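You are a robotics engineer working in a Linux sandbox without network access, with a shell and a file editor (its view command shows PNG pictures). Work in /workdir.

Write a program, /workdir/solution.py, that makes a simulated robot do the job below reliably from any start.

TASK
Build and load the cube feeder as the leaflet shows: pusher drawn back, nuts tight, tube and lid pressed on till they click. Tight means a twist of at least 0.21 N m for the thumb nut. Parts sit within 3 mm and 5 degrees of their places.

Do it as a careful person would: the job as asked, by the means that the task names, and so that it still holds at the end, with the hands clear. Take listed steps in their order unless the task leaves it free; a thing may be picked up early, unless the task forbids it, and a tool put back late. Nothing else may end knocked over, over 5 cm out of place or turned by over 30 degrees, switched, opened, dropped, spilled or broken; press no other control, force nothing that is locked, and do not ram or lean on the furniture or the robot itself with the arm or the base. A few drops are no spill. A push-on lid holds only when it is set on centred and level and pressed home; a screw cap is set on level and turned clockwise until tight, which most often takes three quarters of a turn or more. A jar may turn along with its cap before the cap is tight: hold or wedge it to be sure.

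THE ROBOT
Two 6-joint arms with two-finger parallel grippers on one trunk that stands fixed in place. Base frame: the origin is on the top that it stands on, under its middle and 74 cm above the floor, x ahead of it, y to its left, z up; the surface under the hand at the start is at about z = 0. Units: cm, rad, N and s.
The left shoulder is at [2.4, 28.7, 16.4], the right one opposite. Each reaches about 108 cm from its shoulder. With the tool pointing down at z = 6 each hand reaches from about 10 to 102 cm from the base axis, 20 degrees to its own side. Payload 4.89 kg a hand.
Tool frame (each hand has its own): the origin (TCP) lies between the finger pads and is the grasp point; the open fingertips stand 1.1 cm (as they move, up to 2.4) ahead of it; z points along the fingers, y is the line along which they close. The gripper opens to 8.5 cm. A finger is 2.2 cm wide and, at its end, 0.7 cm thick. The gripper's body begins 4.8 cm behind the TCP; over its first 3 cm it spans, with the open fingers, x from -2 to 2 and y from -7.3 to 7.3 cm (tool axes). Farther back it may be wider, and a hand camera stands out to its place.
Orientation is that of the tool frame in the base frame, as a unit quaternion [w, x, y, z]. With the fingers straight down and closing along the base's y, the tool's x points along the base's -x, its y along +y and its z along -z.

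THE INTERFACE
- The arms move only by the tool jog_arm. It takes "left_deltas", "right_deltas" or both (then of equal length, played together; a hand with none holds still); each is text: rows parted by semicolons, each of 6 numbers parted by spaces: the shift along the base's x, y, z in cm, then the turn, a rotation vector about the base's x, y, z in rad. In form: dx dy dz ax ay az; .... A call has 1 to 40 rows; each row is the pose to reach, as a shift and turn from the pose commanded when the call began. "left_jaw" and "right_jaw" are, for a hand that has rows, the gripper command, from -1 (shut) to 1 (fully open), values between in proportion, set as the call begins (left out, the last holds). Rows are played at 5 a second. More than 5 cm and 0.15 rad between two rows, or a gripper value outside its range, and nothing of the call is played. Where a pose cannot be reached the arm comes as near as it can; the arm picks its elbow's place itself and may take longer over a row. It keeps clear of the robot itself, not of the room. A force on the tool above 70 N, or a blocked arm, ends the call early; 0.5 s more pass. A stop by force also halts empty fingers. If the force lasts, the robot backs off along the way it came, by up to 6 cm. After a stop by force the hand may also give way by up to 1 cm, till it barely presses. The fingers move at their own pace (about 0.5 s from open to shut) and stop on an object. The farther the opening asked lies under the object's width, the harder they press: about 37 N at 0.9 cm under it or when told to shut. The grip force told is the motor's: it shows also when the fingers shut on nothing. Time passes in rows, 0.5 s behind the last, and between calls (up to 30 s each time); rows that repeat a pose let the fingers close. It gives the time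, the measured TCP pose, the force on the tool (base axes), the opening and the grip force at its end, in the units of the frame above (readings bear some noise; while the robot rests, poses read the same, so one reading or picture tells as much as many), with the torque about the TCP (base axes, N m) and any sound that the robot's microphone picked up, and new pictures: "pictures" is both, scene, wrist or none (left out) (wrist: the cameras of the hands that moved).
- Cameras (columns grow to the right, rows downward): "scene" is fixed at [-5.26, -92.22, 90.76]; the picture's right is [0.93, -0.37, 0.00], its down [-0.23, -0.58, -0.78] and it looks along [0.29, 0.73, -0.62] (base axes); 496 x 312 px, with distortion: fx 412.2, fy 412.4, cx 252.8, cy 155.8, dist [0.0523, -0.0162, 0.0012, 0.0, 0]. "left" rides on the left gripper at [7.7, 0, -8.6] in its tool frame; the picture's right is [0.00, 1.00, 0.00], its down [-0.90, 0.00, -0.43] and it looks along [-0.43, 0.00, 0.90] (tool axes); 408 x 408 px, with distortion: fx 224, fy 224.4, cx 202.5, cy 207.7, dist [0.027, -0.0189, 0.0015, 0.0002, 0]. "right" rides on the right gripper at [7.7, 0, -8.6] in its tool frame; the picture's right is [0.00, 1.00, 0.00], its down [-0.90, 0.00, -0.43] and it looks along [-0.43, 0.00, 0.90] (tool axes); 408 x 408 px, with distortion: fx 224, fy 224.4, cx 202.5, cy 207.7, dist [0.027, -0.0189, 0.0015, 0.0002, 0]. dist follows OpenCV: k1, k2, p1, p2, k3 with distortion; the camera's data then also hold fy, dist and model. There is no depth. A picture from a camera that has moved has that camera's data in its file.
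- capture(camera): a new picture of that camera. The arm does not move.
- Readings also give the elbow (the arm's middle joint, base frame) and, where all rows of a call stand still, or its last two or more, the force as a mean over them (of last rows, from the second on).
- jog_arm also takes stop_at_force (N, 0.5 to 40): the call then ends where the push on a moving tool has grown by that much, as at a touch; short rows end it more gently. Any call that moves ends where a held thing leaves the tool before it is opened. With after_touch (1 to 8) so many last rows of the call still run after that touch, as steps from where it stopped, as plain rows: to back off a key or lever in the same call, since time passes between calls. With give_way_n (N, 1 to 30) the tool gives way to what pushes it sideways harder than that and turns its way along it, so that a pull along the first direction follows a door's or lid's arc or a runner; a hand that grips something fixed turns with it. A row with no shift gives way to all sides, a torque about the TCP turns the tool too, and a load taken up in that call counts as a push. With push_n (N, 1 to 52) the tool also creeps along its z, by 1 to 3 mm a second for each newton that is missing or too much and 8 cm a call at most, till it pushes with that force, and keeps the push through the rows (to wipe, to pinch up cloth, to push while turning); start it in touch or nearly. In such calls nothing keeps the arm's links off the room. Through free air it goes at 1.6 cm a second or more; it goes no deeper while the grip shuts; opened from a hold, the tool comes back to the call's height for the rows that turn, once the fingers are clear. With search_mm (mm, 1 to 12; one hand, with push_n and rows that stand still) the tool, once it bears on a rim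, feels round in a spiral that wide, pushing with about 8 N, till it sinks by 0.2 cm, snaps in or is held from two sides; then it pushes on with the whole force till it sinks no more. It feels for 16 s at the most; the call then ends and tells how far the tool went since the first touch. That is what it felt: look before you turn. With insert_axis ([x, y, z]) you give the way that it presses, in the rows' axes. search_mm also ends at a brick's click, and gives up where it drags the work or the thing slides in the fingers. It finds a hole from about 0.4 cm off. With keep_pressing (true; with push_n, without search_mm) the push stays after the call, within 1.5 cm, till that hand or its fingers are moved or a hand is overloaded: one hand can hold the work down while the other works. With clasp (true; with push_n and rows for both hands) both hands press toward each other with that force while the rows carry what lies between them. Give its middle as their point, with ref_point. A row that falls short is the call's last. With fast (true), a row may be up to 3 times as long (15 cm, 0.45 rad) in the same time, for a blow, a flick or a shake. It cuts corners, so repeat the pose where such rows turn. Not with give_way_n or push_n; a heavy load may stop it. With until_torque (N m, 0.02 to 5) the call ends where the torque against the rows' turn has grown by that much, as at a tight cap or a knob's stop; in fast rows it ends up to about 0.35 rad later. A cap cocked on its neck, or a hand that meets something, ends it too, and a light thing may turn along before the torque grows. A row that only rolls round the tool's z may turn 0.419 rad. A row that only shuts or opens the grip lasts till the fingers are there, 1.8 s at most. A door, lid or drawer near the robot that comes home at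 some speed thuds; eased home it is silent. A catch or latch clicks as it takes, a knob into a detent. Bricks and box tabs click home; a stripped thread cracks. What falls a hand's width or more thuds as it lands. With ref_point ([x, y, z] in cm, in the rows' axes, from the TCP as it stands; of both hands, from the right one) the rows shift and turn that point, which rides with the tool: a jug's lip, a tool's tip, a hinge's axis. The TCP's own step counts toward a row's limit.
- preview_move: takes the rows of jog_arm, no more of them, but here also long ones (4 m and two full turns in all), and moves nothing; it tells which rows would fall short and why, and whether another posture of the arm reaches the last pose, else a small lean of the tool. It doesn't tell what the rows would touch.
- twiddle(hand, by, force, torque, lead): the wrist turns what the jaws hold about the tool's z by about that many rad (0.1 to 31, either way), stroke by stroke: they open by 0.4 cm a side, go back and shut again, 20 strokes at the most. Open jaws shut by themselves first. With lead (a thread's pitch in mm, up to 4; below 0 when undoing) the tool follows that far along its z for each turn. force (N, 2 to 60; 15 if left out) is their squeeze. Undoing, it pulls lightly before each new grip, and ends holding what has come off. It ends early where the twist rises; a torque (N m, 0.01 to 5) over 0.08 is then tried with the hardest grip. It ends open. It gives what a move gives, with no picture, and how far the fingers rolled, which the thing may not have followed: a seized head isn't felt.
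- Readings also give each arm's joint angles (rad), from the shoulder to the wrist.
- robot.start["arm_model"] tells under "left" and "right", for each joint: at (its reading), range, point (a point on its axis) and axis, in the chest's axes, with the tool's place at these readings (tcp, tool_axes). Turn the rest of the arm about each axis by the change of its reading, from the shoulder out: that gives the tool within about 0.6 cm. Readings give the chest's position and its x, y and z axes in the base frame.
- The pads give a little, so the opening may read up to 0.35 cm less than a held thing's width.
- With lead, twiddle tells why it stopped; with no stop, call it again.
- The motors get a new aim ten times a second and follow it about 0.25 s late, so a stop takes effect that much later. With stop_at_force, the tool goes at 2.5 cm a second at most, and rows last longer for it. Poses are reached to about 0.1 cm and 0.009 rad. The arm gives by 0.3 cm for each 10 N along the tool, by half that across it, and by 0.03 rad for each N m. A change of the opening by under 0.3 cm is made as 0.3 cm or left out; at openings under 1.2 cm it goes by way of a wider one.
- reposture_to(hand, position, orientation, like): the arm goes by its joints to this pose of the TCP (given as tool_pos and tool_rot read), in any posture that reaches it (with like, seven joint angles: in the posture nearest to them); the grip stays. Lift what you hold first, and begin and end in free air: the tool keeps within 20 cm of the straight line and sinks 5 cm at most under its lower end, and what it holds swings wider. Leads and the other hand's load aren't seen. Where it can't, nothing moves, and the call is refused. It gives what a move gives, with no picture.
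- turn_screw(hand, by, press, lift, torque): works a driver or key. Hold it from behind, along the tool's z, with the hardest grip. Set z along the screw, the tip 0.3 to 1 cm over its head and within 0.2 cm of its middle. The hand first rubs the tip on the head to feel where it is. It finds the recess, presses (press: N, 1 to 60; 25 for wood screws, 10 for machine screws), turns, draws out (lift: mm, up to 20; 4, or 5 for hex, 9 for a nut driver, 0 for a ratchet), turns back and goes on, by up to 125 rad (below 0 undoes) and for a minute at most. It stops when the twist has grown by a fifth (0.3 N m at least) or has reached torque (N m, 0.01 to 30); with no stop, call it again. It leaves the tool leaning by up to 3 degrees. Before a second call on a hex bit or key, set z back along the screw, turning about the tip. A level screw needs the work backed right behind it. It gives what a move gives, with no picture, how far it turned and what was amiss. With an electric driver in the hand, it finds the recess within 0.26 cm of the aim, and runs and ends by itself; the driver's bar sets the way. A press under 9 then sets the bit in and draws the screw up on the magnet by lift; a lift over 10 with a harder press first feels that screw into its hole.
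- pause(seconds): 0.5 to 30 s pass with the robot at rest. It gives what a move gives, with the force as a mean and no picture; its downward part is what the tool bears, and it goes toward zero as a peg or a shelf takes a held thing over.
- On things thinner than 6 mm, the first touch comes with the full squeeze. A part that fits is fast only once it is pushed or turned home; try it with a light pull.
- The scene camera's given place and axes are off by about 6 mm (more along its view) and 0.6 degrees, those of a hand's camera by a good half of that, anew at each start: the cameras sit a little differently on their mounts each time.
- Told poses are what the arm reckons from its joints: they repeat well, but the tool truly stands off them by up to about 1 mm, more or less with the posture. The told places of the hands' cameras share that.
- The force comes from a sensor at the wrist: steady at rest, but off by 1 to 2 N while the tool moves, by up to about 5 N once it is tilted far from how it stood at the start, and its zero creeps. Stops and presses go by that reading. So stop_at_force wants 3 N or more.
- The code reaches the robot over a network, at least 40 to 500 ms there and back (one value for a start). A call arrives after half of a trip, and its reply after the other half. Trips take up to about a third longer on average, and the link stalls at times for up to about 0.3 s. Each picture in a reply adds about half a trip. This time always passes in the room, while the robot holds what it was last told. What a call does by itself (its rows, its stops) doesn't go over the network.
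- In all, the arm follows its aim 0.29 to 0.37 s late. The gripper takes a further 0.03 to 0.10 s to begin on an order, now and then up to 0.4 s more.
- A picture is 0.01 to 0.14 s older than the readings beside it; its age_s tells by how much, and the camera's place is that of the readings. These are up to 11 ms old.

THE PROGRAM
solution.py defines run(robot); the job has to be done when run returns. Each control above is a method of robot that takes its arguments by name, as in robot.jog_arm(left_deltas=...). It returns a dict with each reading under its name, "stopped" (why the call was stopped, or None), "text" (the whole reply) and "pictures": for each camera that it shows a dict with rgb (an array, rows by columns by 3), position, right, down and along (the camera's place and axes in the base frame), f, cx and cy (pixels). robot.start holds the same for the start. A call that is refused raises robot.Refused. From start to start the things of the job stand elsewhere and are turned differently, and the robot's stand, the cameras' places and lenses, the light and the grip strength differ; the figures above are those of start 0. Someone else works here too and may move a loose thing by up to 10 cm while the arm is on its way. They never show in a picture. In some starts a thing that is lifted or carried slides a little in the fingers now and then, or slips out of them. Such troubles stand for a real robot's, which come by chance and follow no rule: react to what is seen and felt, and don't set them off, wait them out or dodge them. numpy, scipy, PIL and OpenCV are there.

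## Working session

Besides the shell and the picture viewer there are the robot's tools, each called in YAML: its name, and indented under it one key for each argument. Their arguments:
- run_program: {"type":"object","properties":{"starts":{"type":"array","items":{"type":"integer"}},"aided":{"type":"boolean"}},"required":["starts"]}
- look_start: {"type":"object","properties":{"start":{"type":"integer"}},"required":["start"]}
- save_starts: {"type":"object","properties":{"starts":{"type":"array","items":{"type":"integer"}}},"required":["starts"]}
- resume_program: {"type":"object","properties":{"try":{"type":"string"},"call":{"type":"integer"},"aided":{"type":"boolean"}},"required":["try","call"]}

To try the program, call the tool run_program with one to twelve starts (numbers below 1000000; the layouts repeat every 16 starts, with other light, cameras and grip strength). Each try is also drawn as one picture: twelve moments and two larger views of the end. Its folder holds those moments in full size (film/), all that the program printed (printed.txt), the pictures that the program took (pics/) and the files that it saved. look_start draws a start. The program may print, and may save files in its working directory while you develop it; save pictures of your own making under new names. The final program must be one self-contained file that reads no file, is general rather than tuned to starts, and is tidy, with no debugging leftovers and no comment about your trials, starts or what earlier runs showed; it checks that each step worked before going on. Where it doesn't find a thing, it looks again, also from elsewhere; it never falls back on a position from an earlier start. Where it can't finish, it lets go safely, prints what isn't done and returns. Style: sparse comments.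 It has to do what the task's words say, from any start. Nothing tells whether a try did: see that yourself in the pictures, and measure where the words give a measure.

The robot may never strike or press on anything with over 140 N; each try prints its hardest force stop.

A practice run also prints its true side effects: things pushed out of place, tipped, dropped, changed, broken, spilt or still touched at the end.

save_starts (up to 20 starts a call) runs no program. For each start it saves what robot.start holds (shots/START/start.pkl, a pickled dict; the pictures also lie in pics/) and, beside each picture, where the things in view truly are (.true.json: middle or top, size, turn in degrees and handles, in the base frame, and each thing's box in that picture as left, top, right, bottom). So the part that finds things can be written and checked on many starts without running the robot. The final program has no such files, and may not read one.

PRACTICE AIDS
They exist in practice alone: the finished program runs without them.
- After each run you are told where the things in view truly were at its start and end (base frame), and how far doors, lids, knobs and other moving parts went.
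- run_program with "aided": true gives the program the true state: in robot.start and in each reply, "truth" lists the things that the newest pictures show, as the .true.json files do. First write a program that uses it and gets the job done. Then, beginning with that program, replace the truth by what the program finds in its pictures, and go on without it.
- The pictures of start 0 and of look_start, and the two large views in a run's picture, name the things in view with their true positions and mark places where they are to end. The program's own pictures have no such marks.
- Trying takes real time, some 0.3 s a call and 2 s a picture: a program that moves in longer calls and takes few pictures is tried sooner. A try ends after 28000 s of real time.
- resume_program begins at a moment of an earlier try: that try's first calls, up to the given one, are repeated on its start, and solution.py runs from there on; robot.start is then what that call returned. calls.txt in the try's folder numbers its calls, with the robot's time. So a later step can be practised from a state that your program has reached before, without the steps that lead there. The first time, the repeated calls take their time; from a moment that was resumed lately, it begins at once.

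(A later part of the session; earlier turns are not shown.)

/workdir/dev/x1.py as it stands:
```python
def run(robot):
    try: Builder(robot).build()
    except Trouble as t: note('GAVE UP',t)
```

```bash
cd /workdir/dev && ls -la && wc -l p1_geometry.py p2_vision.py p3_motion.py p4_task.py dbg.py x1.py && cat p1_geometry.py
```

```text
total 580
drwxr-xr-x 2 agent agent   4096 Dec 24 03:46 .
drwxr-xr-x 8 agent agent   4096 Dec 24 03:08 ..
-rw-r--r-- 1 agent agent 366181 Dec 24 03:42 D.pkl
-rw-r--r-- 1 agent agent   1270 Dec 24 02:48 base.py
-rw-r--r-- 1 agent agent   3031 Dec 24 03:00 colstat.py
-rw-r--r-- 1 agent agent   2817 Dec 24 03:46 dbg.py
-rw-r--r-- 1 agent agent   7280 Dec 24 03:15 dims.py
-rw-r--r-- 1 agent agent    466 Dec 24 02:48 e1.py
-rw-r--r-- 1 agent agent   1659 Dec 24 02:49 e2.py
-rw-r--r-- 1 agent agent   1445 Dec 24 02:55 e3.py
-rw-r--r-- 1 agent agent   1220 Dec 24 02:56 e4.py
-rw-r--r-- 1 agent agent    601 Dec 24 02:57 e5.py
-rw-r--r-- 1 agent agent   1024 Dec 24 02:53 fit_base.py
-rw-r--r-- 1 agent agent   1272 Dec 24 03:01 fit_fing.py
-rw-r--r-- 1 agent agent   2076 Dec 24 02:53 fit_parts.py
-rw-r--r-- 1 agent agent   6453 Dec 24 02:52 geo.py
-rw-r--r-- 1 agent agent   1453 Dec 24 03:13 lib.py
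-rwxr-xr-x 1 agent agent    189 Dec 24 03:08 mk.sh
-rw-r--r-- 1 agent agent    747 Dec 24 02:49 mont.py
-rw-r--r-- 1 agent agent      1 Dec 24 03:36 nodbg.py
-rw-r--r-- 1 agent agent  10388 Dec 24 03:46 p1_geometry.py
-rw-r--r-- 1 agent agent  20172 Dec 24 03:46 p2_vision.py
-rw-r--r-- 1 agent agent  15323 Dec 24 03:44 p3_motion.py
-rw-r--r-- 1 agent agent  32593 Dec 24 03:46 p4_task.py
-rw-r--r-- 1 agent agent    743 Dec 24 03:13 sv.py
-rw-r--r-- 1 agent agent    853 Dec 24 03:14 t1.py
-rw-r--r-- 1 agent agent    453 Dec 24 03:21 t2.py
-rw-r--r-- 1 agent agent    547 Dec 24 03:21 t3.py
-rw-r--r-- 1 agent agent   1227 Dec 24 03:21 t4.py
-rw-r--r-- 1 agent agent   1088 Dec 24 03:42 t5.py
-rw-r--r-- 1 agent agent   1443 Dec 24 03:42 t6.py
-rw-r--r-- 1 agent agent   1671 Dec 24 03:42 t7.py
-rw-r--r-- 1 agent agent    465 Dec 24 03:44 t8.py
-rw-r--r-- 1 agent agent    284 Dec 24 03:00 truth.py
-rw-r--r-- 1 agent agent   1818 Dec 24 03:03 tsurvey.py
-rw-r--r-- 1 agent agent    475 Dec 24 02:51 v1.py
-rw-r--r-- 1 agent agent     91 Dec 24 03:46 x1.py
-rw-r--r-- 1 agent agent   1353 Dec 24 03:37 x2.py
  294 p1_geometry.py
  402 p2_vision.py
  333 p3_motion.py
  645 p4_task.py
   48 dbg.py
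    3 x1.py
 1725 total
"""Builds and loads the cube feeder.

Every part is found in the hand cameras by fitting its 3-D model to the picture.
Poses are 4 x 4 matrices in the base frame; lengths are in cm, angles in rad.
"""
import functools
import itertools

import cv2
import numpy as np
from scipy.spatial.transform import Rotation

PI = np.pi
UP = np.array([0.0, 0.0, 1.0])
BOARD_TOP = 1.2
BOARD_SIZE = (26.0, 56.0)


# ---------------------------------------------------------------- geometry

def pose(p=(0, 0, 0), turn=(0, 0, 0)):
    T = np.eye(4)
    T[:3, :3] = Rotation.from_rotvec(turn).as_matrix()
    T[:3, 3] = p
    return T


def rot_x(a):
    return pose(turn=(a, 0, 0))


def rot_y(a):
    return pose(turn=(0, a, 0))


def rot_z(a):
    return pose(turn=(0, 0, a))


def inv(T):
    out = np.eye(4)
    out[:3, :3] = T[:3, :3].T
    out[:3, 3] = -T[:3, :3].T @ T[:3, 3]
    return out


def apply(T, X):
    return np.asarray(X, float) @ T[:3, :3].T + T[:3, 3]


def placed(T, p):
    out = T.copy()
    out[:3, 3] = p
    return out


def shifted(T, d):
    return placed(T, T[:3, 3] + d)


def turn_between(A, B):
    return Rotation.from_matrix(B[:3, :3] @ A[:3, :3].T).as_rotvec()


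def blend(A, B, s):
    return placed(pose(turn=s * turn_between(A, B)) @ A, (1 - s) * A[:3, 3] + s * B[:3, 3])


def norm(v):
    return float(np.linalg.norm(v))


def wrap(a, period=2 * PI):
    return (a + period / 2) % period - period / 2


def yaw_of(T):
    return float(np.arctan2(T[1, 0] - T[0, 1], T[0, 0] + T[1, 1]))


def tilt_of(T):
    return float(np.arccos(np.clip(T[2, 2], -1, 1)))


DOWN = rot_y(PI)


def polygon(x, y, r, n):
    a = np.arange(n) * 2 * PI / n
    return np.c_[x + r * np.cos(a), y + r * np.sin(a)]


class Solid:
    """A convex outline drawn up from z0 to z1."""

    def __init__(self, outline, z0, z1):
        self.outline, self.z0, self.z1 = outline, z0, z1
        n = len(outline)
        e = np.roll(outline, -1, 0) - outline
        side = np.c_[e[:, 1], -e[:, 0]] / np.linalg.norm(e, axis=1)[:, None]
        self.normals = np.r_[np.c_[side, np.zeros(n)], [UP, -UP]]
        self.offsets = np.r_[(side * outline).sum(1), z1, -z0]
        self.corners = np.r_[np.c_[outline, np.full(n, z0)], np.c_[outline, np.full(n, z1)]]

    def distance(self, X):
        return (X @ self.normals.T - self.offsets).max(1)

    def blocks(self, X, eye, grow):
        a = self.offsets + grow - X @ self.normals.T
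        b = (eye - X) @ self.normals.T
        t = a / np.where(np.abs(b) < 1e-9, 1e-9, b)
        leave = np.where(b > -1e-9, t, 1.0).min(1)
        enter = np.where(b <= -1e-9, t, 0.0).max(1)
        return leave > enter


def box(x0, x1, y0, y1, z0, z1):
    y0, y1 = sorted((y0, y1))
    return Solid(np.array([[x0, y0], [x1, y0], [x1, y1], [x0, y1]], float), z0, z1)


def frame(ax, ay, inner, z0, z1):
    return [box(-ax, ax, inner, ay, z0, z1), box(-ax, ax, -ay, -inner, z0, z1),
            box(inner, ax, -inner, inner, z0, z1), box(-ax, -inner, -inner, inner, z0, z1)]


class Shape:
    """Solids with points along their edges. Lines are drawn on top; clear solids hide nothing."""

    def __init__(self, solids, lines=(), clear=(), step=0.16):
        self.solids, self.all_solids = solids, list(solids) + list(clear)
        self.corners = np.vstack([s.corners for s in self.all_solids])
        self.middle = (self.corners.min(0) + self.corners.max(0)) / 2
        self.radius = np.linalg.norm(self.corners - self.middle, axis=1).max()
        edges = []
        for s in solids:
            n = len(s.outline)
            for i in range(n):
                a, b = s.corners[[i, n + i]], s.corners[[(i + 1) % n, n + (i + 1) % n]]
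                edges += [(a[0], b[0], 0), (a[1], b[1], 0), (a[0], a[1], int(n > 4))]
        for loop in lines:
            edges += [(a, b, 2) for a, b in zip(loop, np.roll(loop, -1, 0))]
        points, tangents, kinds = [], [], []
        for a, b, kind in edges:
            n = max(1, int(norm(b - a) / step))
            points.append(a + np.outer((np.arange(n) + 0.5) / n, b - a))
            tangents.append(np.tile((b - a) / norm(b - a), (n, 1)))
            kinds.append(np.full(n, kind))
        P, T, kind = np.vstack(points), np.vstack(tangents), np.concatenate(kinds)
        u = np.cross(T, UP)
        u[np.linalg.norm(u, axis=1) < 0.1] = (1, 0, 0)
        v = np.cross(T, u)
        filled = sum((self.distance(P + 0.02 * (np.cos(a) * u + np.sin(a) * v), True) < 0).astype(int)
                     for a in (np.arange(8) + 0.5) * PI / 4)
        keep = (kind > 0) | ((filled != 4) & (filled < 8))
        self.points, self.tangents, self.smooth = P[keep], T[keep], kind[keep] == 1

    def distance(self, X, opaque=False):
        return np.min([s.distance(X) for s in (self.solids if opaque else self.all_solids)], axis=0)

    def blocks(self, X, eye, grow=-0.012):
        return np.any([s.blocks(X, eye, grow) for s in self.solids], axis=0)


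def circle(x, y, r, z):
    return np.c_[polygon(x, y, r, 14), np.full(14, z)]


def square(a, z):
    return np.array([[-a, -a, z], [a, -a, z], [a, a, z], [-a, a, z]])


# ---------------------------------------------------------------- the kit

CHUTE_X, STUD_Y, STUD_TOP = 1.2, 4.0, 5.25
FLOOR, BLOCK_TOP, DECK = 1.0, 3.7, 4.5
TUBE_HEIGHT, CUBE_SIZE = 6.6, 2.5


def base_shape():
    solids = [box(-8.4, 8.4, -5.6, 5.6, 0.2, FLOOR), box(-8.06, -7.42, -2.1, 2.1, FLOOR, 2.2),
              box(6.86, 7.5, -2.1, 2.1, FLOOR, 1.6)]
    for s in (1, -1):
        solids += [box(-1.2, 3.6, 1.5 * s, 5.3 * s, FLOOR, BLOCK_TOP),
                   box(-7.42, -1.2, 1.5 * s, 2.1 * s, FLOOR, 2.2),
                   box(3.6, 6.86, 1.5 * s, 2.1 * s, FLOOR, 1.6),
                   Solid(polygon(CHUTE_X, STUD_Y * s, 0.33, 10), BLOCK_TOP, STUD_TOP)]
    return Shape(solids, step=0.25)


def cube_shape():
    h = CUBE_SIZE / 2
    holes = [np.roll(circle(0, 0, 0.38, s * h), k, 1) + (0, 0, h) for s in (1, -1) for k in range(3)]
    return Shape([box(-h, h, -h, h, 0, 2 * h)], holes, step=0.12)


BASE = base_shape()
CUBE = cube_shape()
PUSHER = Shape([box(-3.5, 3.5, -1.4, 1.4, 0, 2.4), box(-3.5, -1.95, -1.4, 1.4, 2.4, 5.0)])
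BRIDGE = Shape(frame(2.4, 5.3, 1.44, 0, 0.8) + frame(2.1, 2.1, 1.71, 0.8, 1.8),
               [circle(0, s * STUD_Y, 0.45, z) for s in (1, -1) for z in (0, 0.8)])
NUT = Shape([Solid(polygon(0, 0, 1.5, 12), 0.5, 1.5), Solid(polygon(0, 0, 0.84, 16), 0, 0.5)],
            [circle(0, 0, 0.42, z) for z in (0, 1.5)], step=0.1)
TUBE = Shape(frame(2.0, 2.0, 1.65, 5.6, TUBE_HEIGHT), clear=[box(-1.66, 1.66, -1.66, 1.66, 0, 5.6)], step=0.12)
LID = Shape([box(-2.35, 2.35, -2.35, 2.35, 0, 1.1), Solid(polygon(0, 0, 0.92, 24), 1.1, 2.6)], step=0.12)


def spins(n):
    return [rot_z(2 * PI * k / n) for k in range(n)]


def about_middle(shape, turns):
    return [pose(shape.middle) @ R @ pose(-shape.middle) for R in turns]


class Part:
    """A loose part. Its rests are the ways in which it may lie, each with the step and span of its turn."""

    def __init__(self, name, shape, colour, symmetries, rests):
        self.name, self.shape, self.colour = name, shape, colour
        self.symmetries = about_middle(shape, symmetries)
        self.rests = [rot_z(np.radians(a)) @ R for R, step, span in rests for a in np.arange(0, span, step)]
        self.pose = self.last_seen = None
        self.fitted = False
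        self.false_alarms = []

    @property
    def middle(self):
        return apply(self.pose, self.shape.middle)

    def most_upright(self, T):
        return max((T @ S for S in self.symmetries), key=lambda P: round(P[2, 2], 3))


def kit_parts():
    level, side, over = np.eye(4), rot_x(PI / 2), rot_x(PI)
    cube_faces = [level, over, side, rot_x(-PI / 2), rot_y(PI / 2), rot_y(-PI / 2)]
    parts = [
        Part("pusher", PUSHER, "orange", spins(1),
             [(R, 12, 360) for R in (level, side, rot_x(-PI / 2), rot_y(-PI / 2), rot_y(PI / 2), rot_y(PI + 0.45))]),
        Part("bridge", BRIDGE, "blue", spins(2),
             [(level, 10, 180), (over, 10, 180), (side, 15, 360), (rot_y(PI / 2), 12, 360), (rot_x(PI + 0.3), 12, 360)]),
        Part("tube", TUBE, "orange", spins(4), [(level, 10, 90), (over, 10, 90), (rot_x(PI / 2 - 0.06), 12, 360)]),
        Part("lid", LID, "dark", spins(4), [(level, 10, 90), (over, 10, 90), (side, 20, 360), (rot_x(2.3), 20, 360)])]
    for name in ("first nut", "second nut"):
        parts.append(Part(name, NUT, "dark", spins(12),
                          [(level, 10, 30), (over, 10, 30)] + [(rot_x(a), 30, 360) for a in (0.55, 1.0, PI / 2, 2.3)]))
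    for colour in ("red", "yellow", "green"):
        parts.append(Part(colour + " cube", CUBE, colour, [F @ S for F in cube_faces for S in spins(4)],
                          [(level, 10, 90), (rot_x(0.5), 20, 360)]))
    return {part.name: part for part in parts}


# ---------------------------------------------------------------- the gripper

FULL_OPEN = 8.5
CAMERA = pose((7.7, 0, -8.6)) @ rot_y(-0.4445) @ rot_z(PI / 2)


def reach_of(width):
    """How far the fingertips stand ahead of the TCP at this opening."""
    return np.sqrt(5.7 ** 2 - (width / 2 - 0.6) ** 2) - 3.33


def finger_solids(width):
    y, tip = width / 2, reach_of(width)
    out = []
    for s in (1, -1):
        out += [box(-1.1, 1.1, s * y, s * (y + 0.75), tip - 3.75, tip),
                box(-0.75, 0.75, s * (y + 0.7), s * (y + 1.45), tip - 4.5, tip - 1.2),
                box(-1.9, 1.9, s * y, s * (y + 2.0), tip - 6.5, tip - 3.9),
                box(-1.4, 1.4, s * (y + 1.5), s * (y + 3.2), tip - 7.0, tip - 4.9)]
    return out


def skin(solid, step):
    low, high = solid.corners.min(0), solid.corners.max(0)
    axes = [np.linspace(a, b, int(np.ceil((b - a) / step)) + 1) for a, b in zip(low, high)]
    X = np.array(list(itertools.product(*axes)))
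    return X[np.abs(solid.distance(X)) < 1e-6]


def ring_points(r, heights):
    return np.vstack([np.c_[polygon(0, 0, r, 12), np.full(12, z)] for z in heights])


HAND_BODY = np.vstack([skin(box(-2, 2, -7.3, 7.3, -9, -4.8), 2.0), skin(box(2, 10.5, -3, 3, -13, -7.2), 2.0),
                       ring_points(4.3, (-8, -11, -14, -17)), ring_points(6.0, (-20, -24, -28))])


@functools.lru_cache(64)
def hand_points(width):
    steps = (0.55, 1.1, 1.5, 2.0) * 2
    return np.vstack([skin(s, step) for s, step in zip(finger_solids(width), steps)] + [HAND_BODY])
```

```bash
cd /workdir/dev && cat p2_vision.py
```

```text
# ---------------------------------------------------------------- pictures

class Eye:
    """What has been learnt about a hand camera: its mount error, lens scale and the board's colour in it."""

    def __init__(self):
        self.mount, self.zoom, self.tint = np.eye(4), 1.0, None


def step_up(x, width):
    return np.clip(0.5 + x / width, 0, 1)


class View:
    def __init__(self, picture, tool, width, eye):
        self.tool, self.width, self.eye = tool, width, eye
        self.lens = [float(picture[k]) for k in ("f", "fy", "cx", "cy")] + list(picture["dist"])
        u, _, vt = np.linalg.svd(np.array([picture["right"], picture["down"], picture["along"]], float).T)
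        self.told = pose(picture["position"])
        self.told[:3, :3] = u @ vt
        self.image = cv2.GaussianBlur(np.asarray(picture["rgb"], np.float32), (0, 0), 0.6)
        self.size = np.array(self.image.shape[1::-1])
        self.fingers = finger_solids(width)
        self.free = self._free_pixels()
        self.masks = self._classify()

    @property
    def camera(self):
        return self.told @ self.eye.mount

    def project(self, X):
        f, fy, cx, cy, k1, k2, p1, p2, k3 = self.lens
        Y = apply(inv(self.camera), np.atleast_2d(X))
        depth = np.maximum(Y[:, 2], 0.3)
        x, y = Y[:, 0] / depth, Y[:, 1] / depth
        r2 = np.minimum(x * x + y * y, 2.0)
        g = 1 + r2 * (k1 + r2 * (k2 + r2 * k3))
        return np.c_[f * (x * g + 2 * p1 * x * y + p2 * (r2 + 2 * x * x)),
                     fy * (y * g + p1 * (r2 + 2 * y * y) + 2 * p2 * x * y)] * self.eye.zoom + (cx, cy)

    def point_at(self, uv, z):
        f, fy, cx, cy = self.lens[:4]
        K = np.array([[f * self.eye.zoom, 0, cx], [0, fy * self.eye.zoom, cy], [0, 0, 1]])
        xy = cv2.undistortPoints(np.array([[uv]], float), K, np.array(self.lens[4:], float))[0, 0]
        origin, ray = self.camera[:3, 3], self.camera[:3, :3] @ np.r_[xy, 1]
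        return origin + ray * (z - origin[2]) / min(ray[2], -0.05)

    def scale_at(self, point):
        return self.lens[0] / max(apply(inv(self.camera), point)[2], 1.0)

    def draw(self, solids, T):
        mask = np.zeros(self.image.shape[:2], np.uint8)
        uv = np.clip(self.project(apply(T, np.vstack([s.corners for s in solids]))), -2000, 2000)
        for corners in np.split(uv, np.cumsum([len(s.corners) for s in solids])[:-1]):
            cv2.fillConvexPoly(mask, cv2.convexHull(np.round(corners * 16).astype(np.int32)), 1, shift=4)
        return mask

    def lookup(self, mask, uv):
        ij = np.round(uv).astype(int)
        inside = ((ij >= 3) & (ij < self.size - 3)).all(1)
        ij = np.clip(ij, 0, self.size - 1)
        return np.where(inside, mask[ij[:, 1], ij[:, 0]], 0)

    def sees(self, X):
        return self.lookup(self.free, self.project(X)) > 0

    def _free_pixels(self):
        flanks = [box(-1, 1, s * self.width / 2, s * 16, -6, reach_of(self.width) - 4.4) for s in (1, -1)]
        hand = self.draw(self.fingers + flanks, self.tool)
        hand[int(0.92 * self.size[1]):] = 1
        return 1 - cv2.dilate(hand, np.ones((9, 9), np.uint8))

    def _classify(self):
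        """Soft masks of the kit's colours, from log colour ratios taken against the board's."""
        logs = np.log(cv2.GaussianBlur(self.image, (0, 0), 0.5) + 4)
        u, v, light = logs[..., 0] - logs[..., 1], logs[..., 2] - logs[..., 1], logs.mean(2)
        usable = (self.free > 0) & (light > 4.0)
        if self.eye.tint is None:
            counts, us, vs = np.histogram2d(u[usable], v[usable], 20, [(-0.4, -0.04), (-0.25, 0.2)])
            i, j = np.unravel_index(cv2.GaussianBlur(counts, (0, 0), 1).argmax(), counts.shape)
            self.eye.tint = np.array([us[i:i + 2].mean(), vs[j:j + 2].mean()])
        board = usable & (np.hypot(u - self.eye.tint[0], v - self.eye.tint[1]) < 0.05)
        if board.sum() > 8000:
            self.eye.tint = np.array([np.median(u[board]), np.median(v[board])])
        u, v = u - self.eye.tint[0], v - self.eye.tint[1]
        ground = board | (usable & (np.hypot(u - 0.32, v + 0.33) < 0.1))
        light = light - (np.median(light[ground]) if ground.sum() > 500 else 5.0)
        around = cv2.morphologyEx(np.minimum(light, 0.05), cv2.MORPH_CLOSE, np.ones((61, 61), np.uint8))
        shade = np.maximum(around, -0.3) - light
        grey = step_up(v + 0.2, 0.08) * step_up(0.16 - v, 0.08) * step_up(u + 0.12, 0.08) * step_up(0.36 - u, 0.08)
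        masks = {
            "blue": step_up(v - 0.14, 0.1),
            "green": step_up(-u - 0.17, 0.15) * step_up(-v - 0.14, 0.1),
            "red": step_up(u - 0.58, 0.2) * step_up(v + 0.42, 0.1),
            "yellow": step_up(-v - 0.62, 0.15) * step_up(0.45 - u, 0.06) * step_up(u + 0.05, 0.1),
            "orange": step_up(-v - 0.54, 0.12) * step_up(u - 0.37, 0.06),
            "dark": grey * step_up(shade - 0.42 + 2 * (np.minimum(u, 0.14) - 0.06), 0.15),
            "white": grey * step_up(u - 0.06, 0.04) * step_up(light + 0.12, 0.15),
            "board": step_up(0.075 - np.hypot(u, v), 0.04) * step_up(0.6 - shade, 0.15),
            "wood": step_up(0.15 - np.hypot(u - 0.32, v + 0.33), 0.05)}
        return {name: mask.astype(np.float32) for name, mask in masks.items()}


# ---------------------------------------------------------------- model fitting

def visible_edges(view, shape, T, blockers, held):
    """The model's edge points that show in this view, with their pixels and their normals there."""
    X, eye = apply(T, shape.points), view.camera[:3, 3]
    uv = view.project(X)
    keep = np.flatnonzero(view.lookup(np.ones_like(view.free) if held else view.free, uv))
    own_eye = apply(inv(T), eye)
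    P = shape.points[keep]
    ray = (P - own_eye) / np.linalg.norm(P - own_eye, axis=1)[:, None]
    hidden = shape.blocks(P, own_eye) | (shape.smooth[keep] & (shape.distance(P + 0.03 * ray, True) < 0))
    keep = keep[~hidden]
    for other, place in blockers:
        back = inv(place)
        keep = keep[~other.blocks(apply(back, X[keep]), apply(back, eye), 0.1)]
    if held:
        back = inv(view.tool)
        for finger in view.fingers:
            keep = keep[~finger.blocks(apply(back, X[keep]), apply(back, eye), 0.1)]
    along = view.project(X[keep] + 0.02 * shape.tangents[keep] @ T[:3, :3].T) - uv[keep]
    length = np.linalg.norm(along, axis=1)
    long = length > 0.006 * view.scale_at(T[:3, 3])
    normals = np.c_[-along[long, 1], along[long, 0]] / length[long, None]
    return X[keep[long]], uv[keep[long]], normals


def nearest_edges(image, uv, normals, reach, falling):
    """Offset and strength of the best step in the image along each normal."""
    s = np.arange(-reach - 1, reach + 1.01, 0.25)
    tangents = normals[:, ::-1] * (-1, 1)
    line = uv[:, None] + s[None, :, None] * normals[:, None]
    profile = sum(cv2.remap(image, (line + k * tangents[:, None]).astype(np.float32), None, cv2.INTER_CUBIC,
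                            borderMode=cv2.BORDER_REPLICATE) for k in (-1, 0, 1)) / 3
    change = profile[:, :-4] - profile[:, 4:]
    g = 60 * change if falling else np.linalg.norm(change, axis=2)
    s = s[2:-2]
    peak = (g[:, 1:-1] >= g[:, :-2]) & (g[:, 1:-1] > g[:, 2:])
    merit = np.where(peak, np.sqrt(np.maximum(g[:, 1:-1], 0)) * np.exp(-(s[1:-1] / reach) ** 2), 0)
    i, j = np.arange(len(uv)), merit.argmax(1) + 1
    a, b, c = g[i, j - 1], g[i, j], g[i, j + 1]
    offset = s[j] + 0.125 * np.clip((a - c) / np.minimum(a - 2 * b + c, -1e-6), -1, 1)
    return offset, np.where(merit.max(1) > 0, b, 0)


def measure(view, shape, T, reach, colour=None, blockers=(), held=False):
    """Edge offsets in pixels, their weights, and how they change with the point's place.

    With a colour, only the outline is matched, to that colour's mask."""
    X, uv, normals = visible_edges(view, shape, T, blockers, held)
    if colour and len(X):
        mask = view.draw(shape.solids, T)
        side = view.lookup(mask, uv - 1.5 * normals).astype(int) - view.lookup(mask, uv + 1.5 * normals)
        X, uv, normals = X[side != 0], uv[side != 0], (normals * side[:, None])[side != 0]
    if not len(X):
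        return X, np.zeros(0), np.zeros(0), np.zeros((0, 3)), np.zeros(0)
    offset, strength = nearest_edges(view.masks[colour] if colour else view.image, uv, normals, reach, bool(colour))
    Y = apply(inv(view.camera), X)
    radial = (normals * Y[:, :2]).sum(1) / Y[:, 2]
    slope = (np.c_[normals, -radial] * (view.lens[0] / Y[:, 2:])) @ view.camera[:3, :3].T
    return X, offset, np.clip((strength - 3) / 10, 0, 1), slope, radial * view.lens[0]


def robust_step(J, offset, weight, reach, prior, pull):
    """Least squares that discounts stray edges. The prior is a weight matrix that draws the step to pull."""
    step = np.zeros(J.shape[1])
    for scale in (reach, 0.5 * reach, 0.3 * reach, 0.3 * reach):
        w = weight / (1 + ((offset - J @ step) / scale) ** 2)
        step = np.linalg.solve(J.T @ (J * w[:, None]) + prior, J.T @ (w * offset) + prior @ pull)
    return step


def nudged(T, pivot, step):
    return pose(pivot + step[:3], step[3:6]) @ pose(-pivot) @ T


LOOSE = (3, 3, 1, 0.4, 0.4, 1)
FLAT = (3, 3, 0.004, 0.0003, 0.0003, 1)


def align(shape, T, views, reaches, spread=LOOSE, anchor=None, axes=np.eye(3), **options):
    """Moves the model onto the pictures' edges, held near anchor by spread (shifts, turns) along axes."""
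    anchor = T if anchor is None else anchor
    A = np.kron(np.eye(2), axes)
    prior = A @ np.diag(1 / np.square(spread)) @ A.T
    for reach in reaches:
        pivot = apply(T, shape.middle)
        X, offset, weight, slope, _ = map(np.concatenate, zip(*[measure(v, shape, T, reach, **options) for v in views]))
        J = np.c_[slope, np.cross(X - pivot, slope)]
        pull = np.r_[apply(anchor, shape.middle) - pivot, turn_between(T, anchor)]
        T = nudged(T, pivot, robust_step(J, offset, weight, reach, prior, pull))
    return T


def support(shape, T, views, **options):
    """The share of the model's visible edges that the pictures bear out."""
    _, offset, weight, _, _ = map(np.concatenate, zip(*[measure(v, shape, T, 1.5, **options) for v in views]))
    return float((np.minimum(2 * weight, 1) * np.exp(-(offset / 0.9) ** 2)).sum() / max(len(offset), 25))


def stencil(view, shape, T):
    """The model's silhouette and a band around it."""
    inside = view.draw(shape.solids, T)
    size = 2 * int(np.clip(0.35 * view.scale_at(T[:3, 3]), 2, 6)) + 1
    return inside, cv2.dilate(inside, np.ones((size, size), np.uint8)) - inside


def open_pixels(view, blockers):
    free = view.free
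    for other, place in blockers:
        free = free & (1 - view.draw(other.solids, place))
    return free


def coverage(part, T, views, blockers=()):
    """How well the silhouette is filled with the part's colour, less what spills over: 1 at best."""
    scores = []
    for view in views:
        free, mask = open_pixels(view, blockers) > 0, view.masks[part.colour]
        inside, band = (m > 0 for m in stencil(view, part.shape, T))
        if (inside & free).sum() > max(20, 0.4 * inside.sum()) and (band & free).any():
            scores.append(mask[inside & free].mean() - mask[band & free].mean())
    return float(np.mean(scores)) if scores else 0.0


def rest_at(shape, R, xy, floor):
    corners = apply(R, shape.corners)
    middle = apply(R, shape.middle)
    return placed(R, (xy[0] - middle[0], xy[1] - middle[1], floor - corners[:, 2].min()))


def slide_to_match(part, T, view, signed, radius):
    """Shifts the model over the ground to where its silhouette best matches the mask."""
    inside, band = stencil(view, part.shape, T)
    x, y, w, h = cv2.boundingRect(inside + band)
    if inside.sum() < 10:
        return -1.0, T
    kernel = (inside / inside.sum() - band / max(band.sum(), 1))[y:y + h, x:x + w].astype(np.float32)
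    centre = apply(T, np.vstack([s.corners for s in part.shape.solids]).mean(0))
    r = int(min(radius * view.scale_at(centre), 60))
    match = cv2.matchTemplate(signed[y + 60 - r:y + 60 + h + r, x + 60 - r:x + 60 + w + r], kernel, cv2.TM_CCORR)
    _, score, _, best = cv2.minMaxLoc(match)
    return score, shifted(T, view.point_at(view.project(centre)[0] + best - r, centre[2]) - centre)


def recognise(part, views, uv, floor, blockers=(), finalists=6, seed=None):
    """The best pose of the part near pixel uv of the first view, and its score."""
    first, shape = views[0], part.shape
    mask = np.where(open_pixels(first, blockers) > 0, first.masks[part.colour], np.float32(0.3))
    mask = cv2.copyMakeBorder(mask, 60, 60, 60, 60, cv2.BORDER_CONSTANT, value=0.3)
    tried = []
    for R in part.rests:
        T = rest_at(shape, R, (0, 0), floor)
        centre = apply(T, np.vstack([s.corners for s in shape.solids]).mean(0))
        score, T = slide_to_match(part, shifted(T, first.point_at(uv, centre[2]) - centre), first, mask, 2.0)
        tried.append((score, T))
    tried = sorted(tried, key=lambda t: -t[0])[:5 * finalists]
    tried = sorted(tried, key=lambda t: -t[0] - 2 * coverage(part, t[1], views[1:], blockers))
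    starts = [] if seed is None else [seed]
    for _, T in tried:
        if len(starts) < finalists and all(turn_apart(part, T, S) > 0.3 for S in starts):
            starts.append(T)
    results = []
    for T in starts:
        px = np.clip(0.6 * first.scale_at(T[:3, 3]), 4, 10)
        T = align(shape, T, views, (px, px, 0.7 * px, 0.5 * px, 2.5), colour=part.colour, blockers=blockers)
        T = align(shape, T, views, (2.5, 2, 1.5, 1.2), blockers=blockers)
        lowest = apply(T, shape.corners)[:, 2].min()
        afloat = max(0, lowest - max(floor, BOARD_TOP) - 0.6, -0.6 - lowest)
        score = (coverage(part, T, views, blockers) + support(shape, T, views, blockers=blockers)) / 2
        results.append((score - 0.15 * afloat - 0.02 * tilt_of(part.most_upright(T)), part.most_upright(T)))
    return max(results, key=lambda r: r[0])


def turn_apart(part, A, B):
    traces = [np.sum((A @ S)[:3, :3] * B[:3, :3]) for S in part.symmetries]
    return float(np.arccos(np.clip((max(traces) - 1) / 2, -1, 1)))


def blobs(view, part, blockers=()):
    """Pixels at the middles of patches of the part's colour that are about its size."""
    mask = ((view.masks[part.colour] > 0.5) & (open_pixels(view, blockers) > 0)).astype(np.uint8)
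    mask = cv2.morphologyEx(mask, cv2.MORPH_OPEN, np.ones((2, 2), np.uint8))
    count, labels, stats, middles = cv2.connectedComponentsWithStats(mask)
    full = PI * part.shape.radius ** 2
    found = []
    for k in range(1, count):
        scale = view.scale_at(view.point_at(middles[k], 2.0))
        area = stats[k, cv2.CC_STAT_AREA] / scale ** 2
        if 0.06 * full < area < 6 * full:
            found.append(middles[k])
        if 0.9 * full < area < 6 * full:
            pixels = np.argwhere(labels == k)[:, ::-1]
            axis = np.linalg.svd(pixels - middles[k], full_matrices=False)[2][0]
            side = (pixels - middles[k]) @ axis > 0
            found += [pixels[side].mean(0), pixels[~side].mean(0)]
    return found


def calibrate(eye, shape, T, views, height_spread):
    """Fits the camera's mount and lens scale along with the pose of a thing seen from several sides."""
    anchor = T
    spread = np.r_[3, 3, height_spread, 0.01, 0.01, 1, 0.5, 0.5, 0.7, 0.01, 0.01, 0.01, 0.003]
    for reach in (8, 6, 4, 3, 2, 1.5, 1.2, 1.2):
        pivot, rows = apply(T, shape.middle), []
        for view in views:
            X, offset, weight, slope, radial = measure(view, shape, T, reach)
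            own_slope, Y = slope @ view.camera[:3, :3], apply(inv(view.camera), X)
            rows.append((np.c_[slope, np.cross(X - pivot, slope), -own_slope, -np.cross(Y, own_slope), radial],
                         offset, 0.1 * weight))
        pull = np.r_[apply(anchor, shape.middle) - pivot, turn_between(T, anchor),
                     -eye.mount[:3, 3], turn_between(eye.mount, np.eye(4)), 1 - eye.zoom]
        step = robust_step(*map(np.concatenate, zip(*rows)), reach, np.diag(1 / spread ** 2), pull)
        T = nudged(T, pivot, step)
        eye.mount = eye.mount @ pose(step[6:9], step[9:12])
        eye.zoom += step[12]
    return T


# ---------------------------------------------------------------- maps of the bench

CELL = 0.4
MAP_X, MAP_Y = np.arange(4, 76, CELL), np.arange(-70, 60, CELL)


def cell_point(i, j):
    return np.array([MAP_X[0] + CELL * i, MAP_Y[0] + CELL * j])


def ground_map(views, names, z):
    """The named colours' share as seen on the level z, and whether each cell was seen at all."""
    x, y = np.meshgrid(MAP_X, MAP_Y, indexing="ij")
    X = np.c_[x.ravel(), y.ravel(), np.full(x.size, z)]
    total, weight = np.zeros(x.size), np.zeros(x.size)
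    for view in views:
        uv = view.project(X)
        eye = view.camera[:3, 3]
        w = view.lookup(view.free, uv) * ((eye[2] - z) / np.linalg.norm(X - eye, axis=1)) ** 12
        total += w * view.lookup(sum(view.masks[name] for name in names), uv)
        weight += w
    return (total / np.maximum(weight, 1e-9)).reshape(x.shape).astype(np.float32), weight.reshape(x.shape) > 0


def largest_patch(share, closing):
    mask = cv2.morphologyEx((share > 0.5).astype(np.uint8), cv2.MORPH_OPEN, np.ones((3, 3), np.uint8))
    mask = cv2.morphologyEx(mask, cv2.MORPH_CLOSE, np.ones((closing, closing), np.uint8))
    count, labels, stats, _ = cv2.connectedComponentsWithStats(mask)
    if count < 2:
        return np.zeros((0, 2))
    return cell_point(*np.nonzero(labels == 1 + stats[1:, cv2.CC_STAT_AREA].argmax())).T


def find_board(views):
    cells = largest_patch(ground_map(views, ["board"], BOARD_TOP)[0], 9)
    if len(cells) * CELL ** 2 < 600:
        return None
    middle, sides, angle = cv2.minAreaRect(cells.astype(np.float32))
    if abs(max(sides) - BOARD_SIZE[1]) > 5:
        return None
    return pose((*middle, 0), (0, 0, wrap(np.radians(angle) + (PI / 2 if sides[0] > sides[1] else 0), PI)))


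def find_leaflet(views):
    """The pose of the middle of the leaflet's lower edge, x pointing behind it."""
    cells = largest_patch(ground_map(views, ["white"], 0.0)[0], 3)
    if len(cells) * CELL ** 2 < 150:
        return None
    ys = np.unique(cells[:, 1])
    xs = np.array([cells[cells[:, 1] == y, 0].min() for y in ys])
    lines = [(slope, x - slope * y) for slope in np.arange(-0.3, 0.3, 0.01) for x, y in zip(xs[::6], ys[::6])]
    near = max((np.abs(xs - slope * ys - x0) < 0.45 for slope, x0 in lines), key=np.sum)
    slope, x0 = np.polyfit(ys[near], xs[near], 1)
    low = cells[cells[:, 0] - slope * cells[:, 1] - x0 < 11, 1]
    y = (low.min() + low.max()) / 2
    return pose((x0 + slope * y - CELL / 2, y, 0), (0, 0, -np.arctan(slope)))


def base_guesses(views):
    """Likely poses of the base, from its dark plate and its light blocks and walls."""
    x, y = np.meshgrid(*[np.arange(-28, 29) * CELL] * 2, indexing="ij")
    layers = [ground_map(views, names, BOARD_TOP + z)[0]
              for names, z in ((["dark"], FLOOR), (["white", "blue"], BLOCK_TOP), (["white"], 1.8))]
    guesses = []
    for yaw in np.radians(np.arange(0, 360, 5)):
        a, b = x * np.cos(yaw) + y * np.sin(yaw), np.abs(y * np.cos(yaw) - x * np.sin(yaw))
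        plate, middle = (np.abs(a) < 8.4) & (b < 5.6), np.abs(a - CHUTE_X) < 2.4
        rim = (np.abs(a) < 9.6) & (b < 6.8) & ~plate
        wings = plate & ~middle & (b > 2.3)
        blocks = middle & (b > 1.5) & (b < 5.3)
        walls = ~middle & (np.abs(a + 0.3) < 7.8) & (b < 2.1) & ((b > 1.5) | (np.abs(a + 0.3) > 7.15))
        pairs = ((wings, rim), (blocks, wings), (walls, wings))
        score = sum(cv2.filter2D(layer, -1, (on / on.sum() - off / off.sum()).astype(np.float32))
                    for layer, (on, off) in zip(layers, pairs))
        i, j = np.unravel_index(score.argmax(), score.shape)
        guesses.append((score[i, j], pose((*cell_point(i, j), BOARD_TOP), (0, 0, yaw))))
    guesses.sort(key=lambda g: -g[0])
    best = [T for score, T in guesses[:2] if score > 0.7]
    return best + [T @ pose((shift, 0, 0)) @ rot_z(PI) for T in best[:1] for shift in (0, 2 * CHUTE_X)]
```

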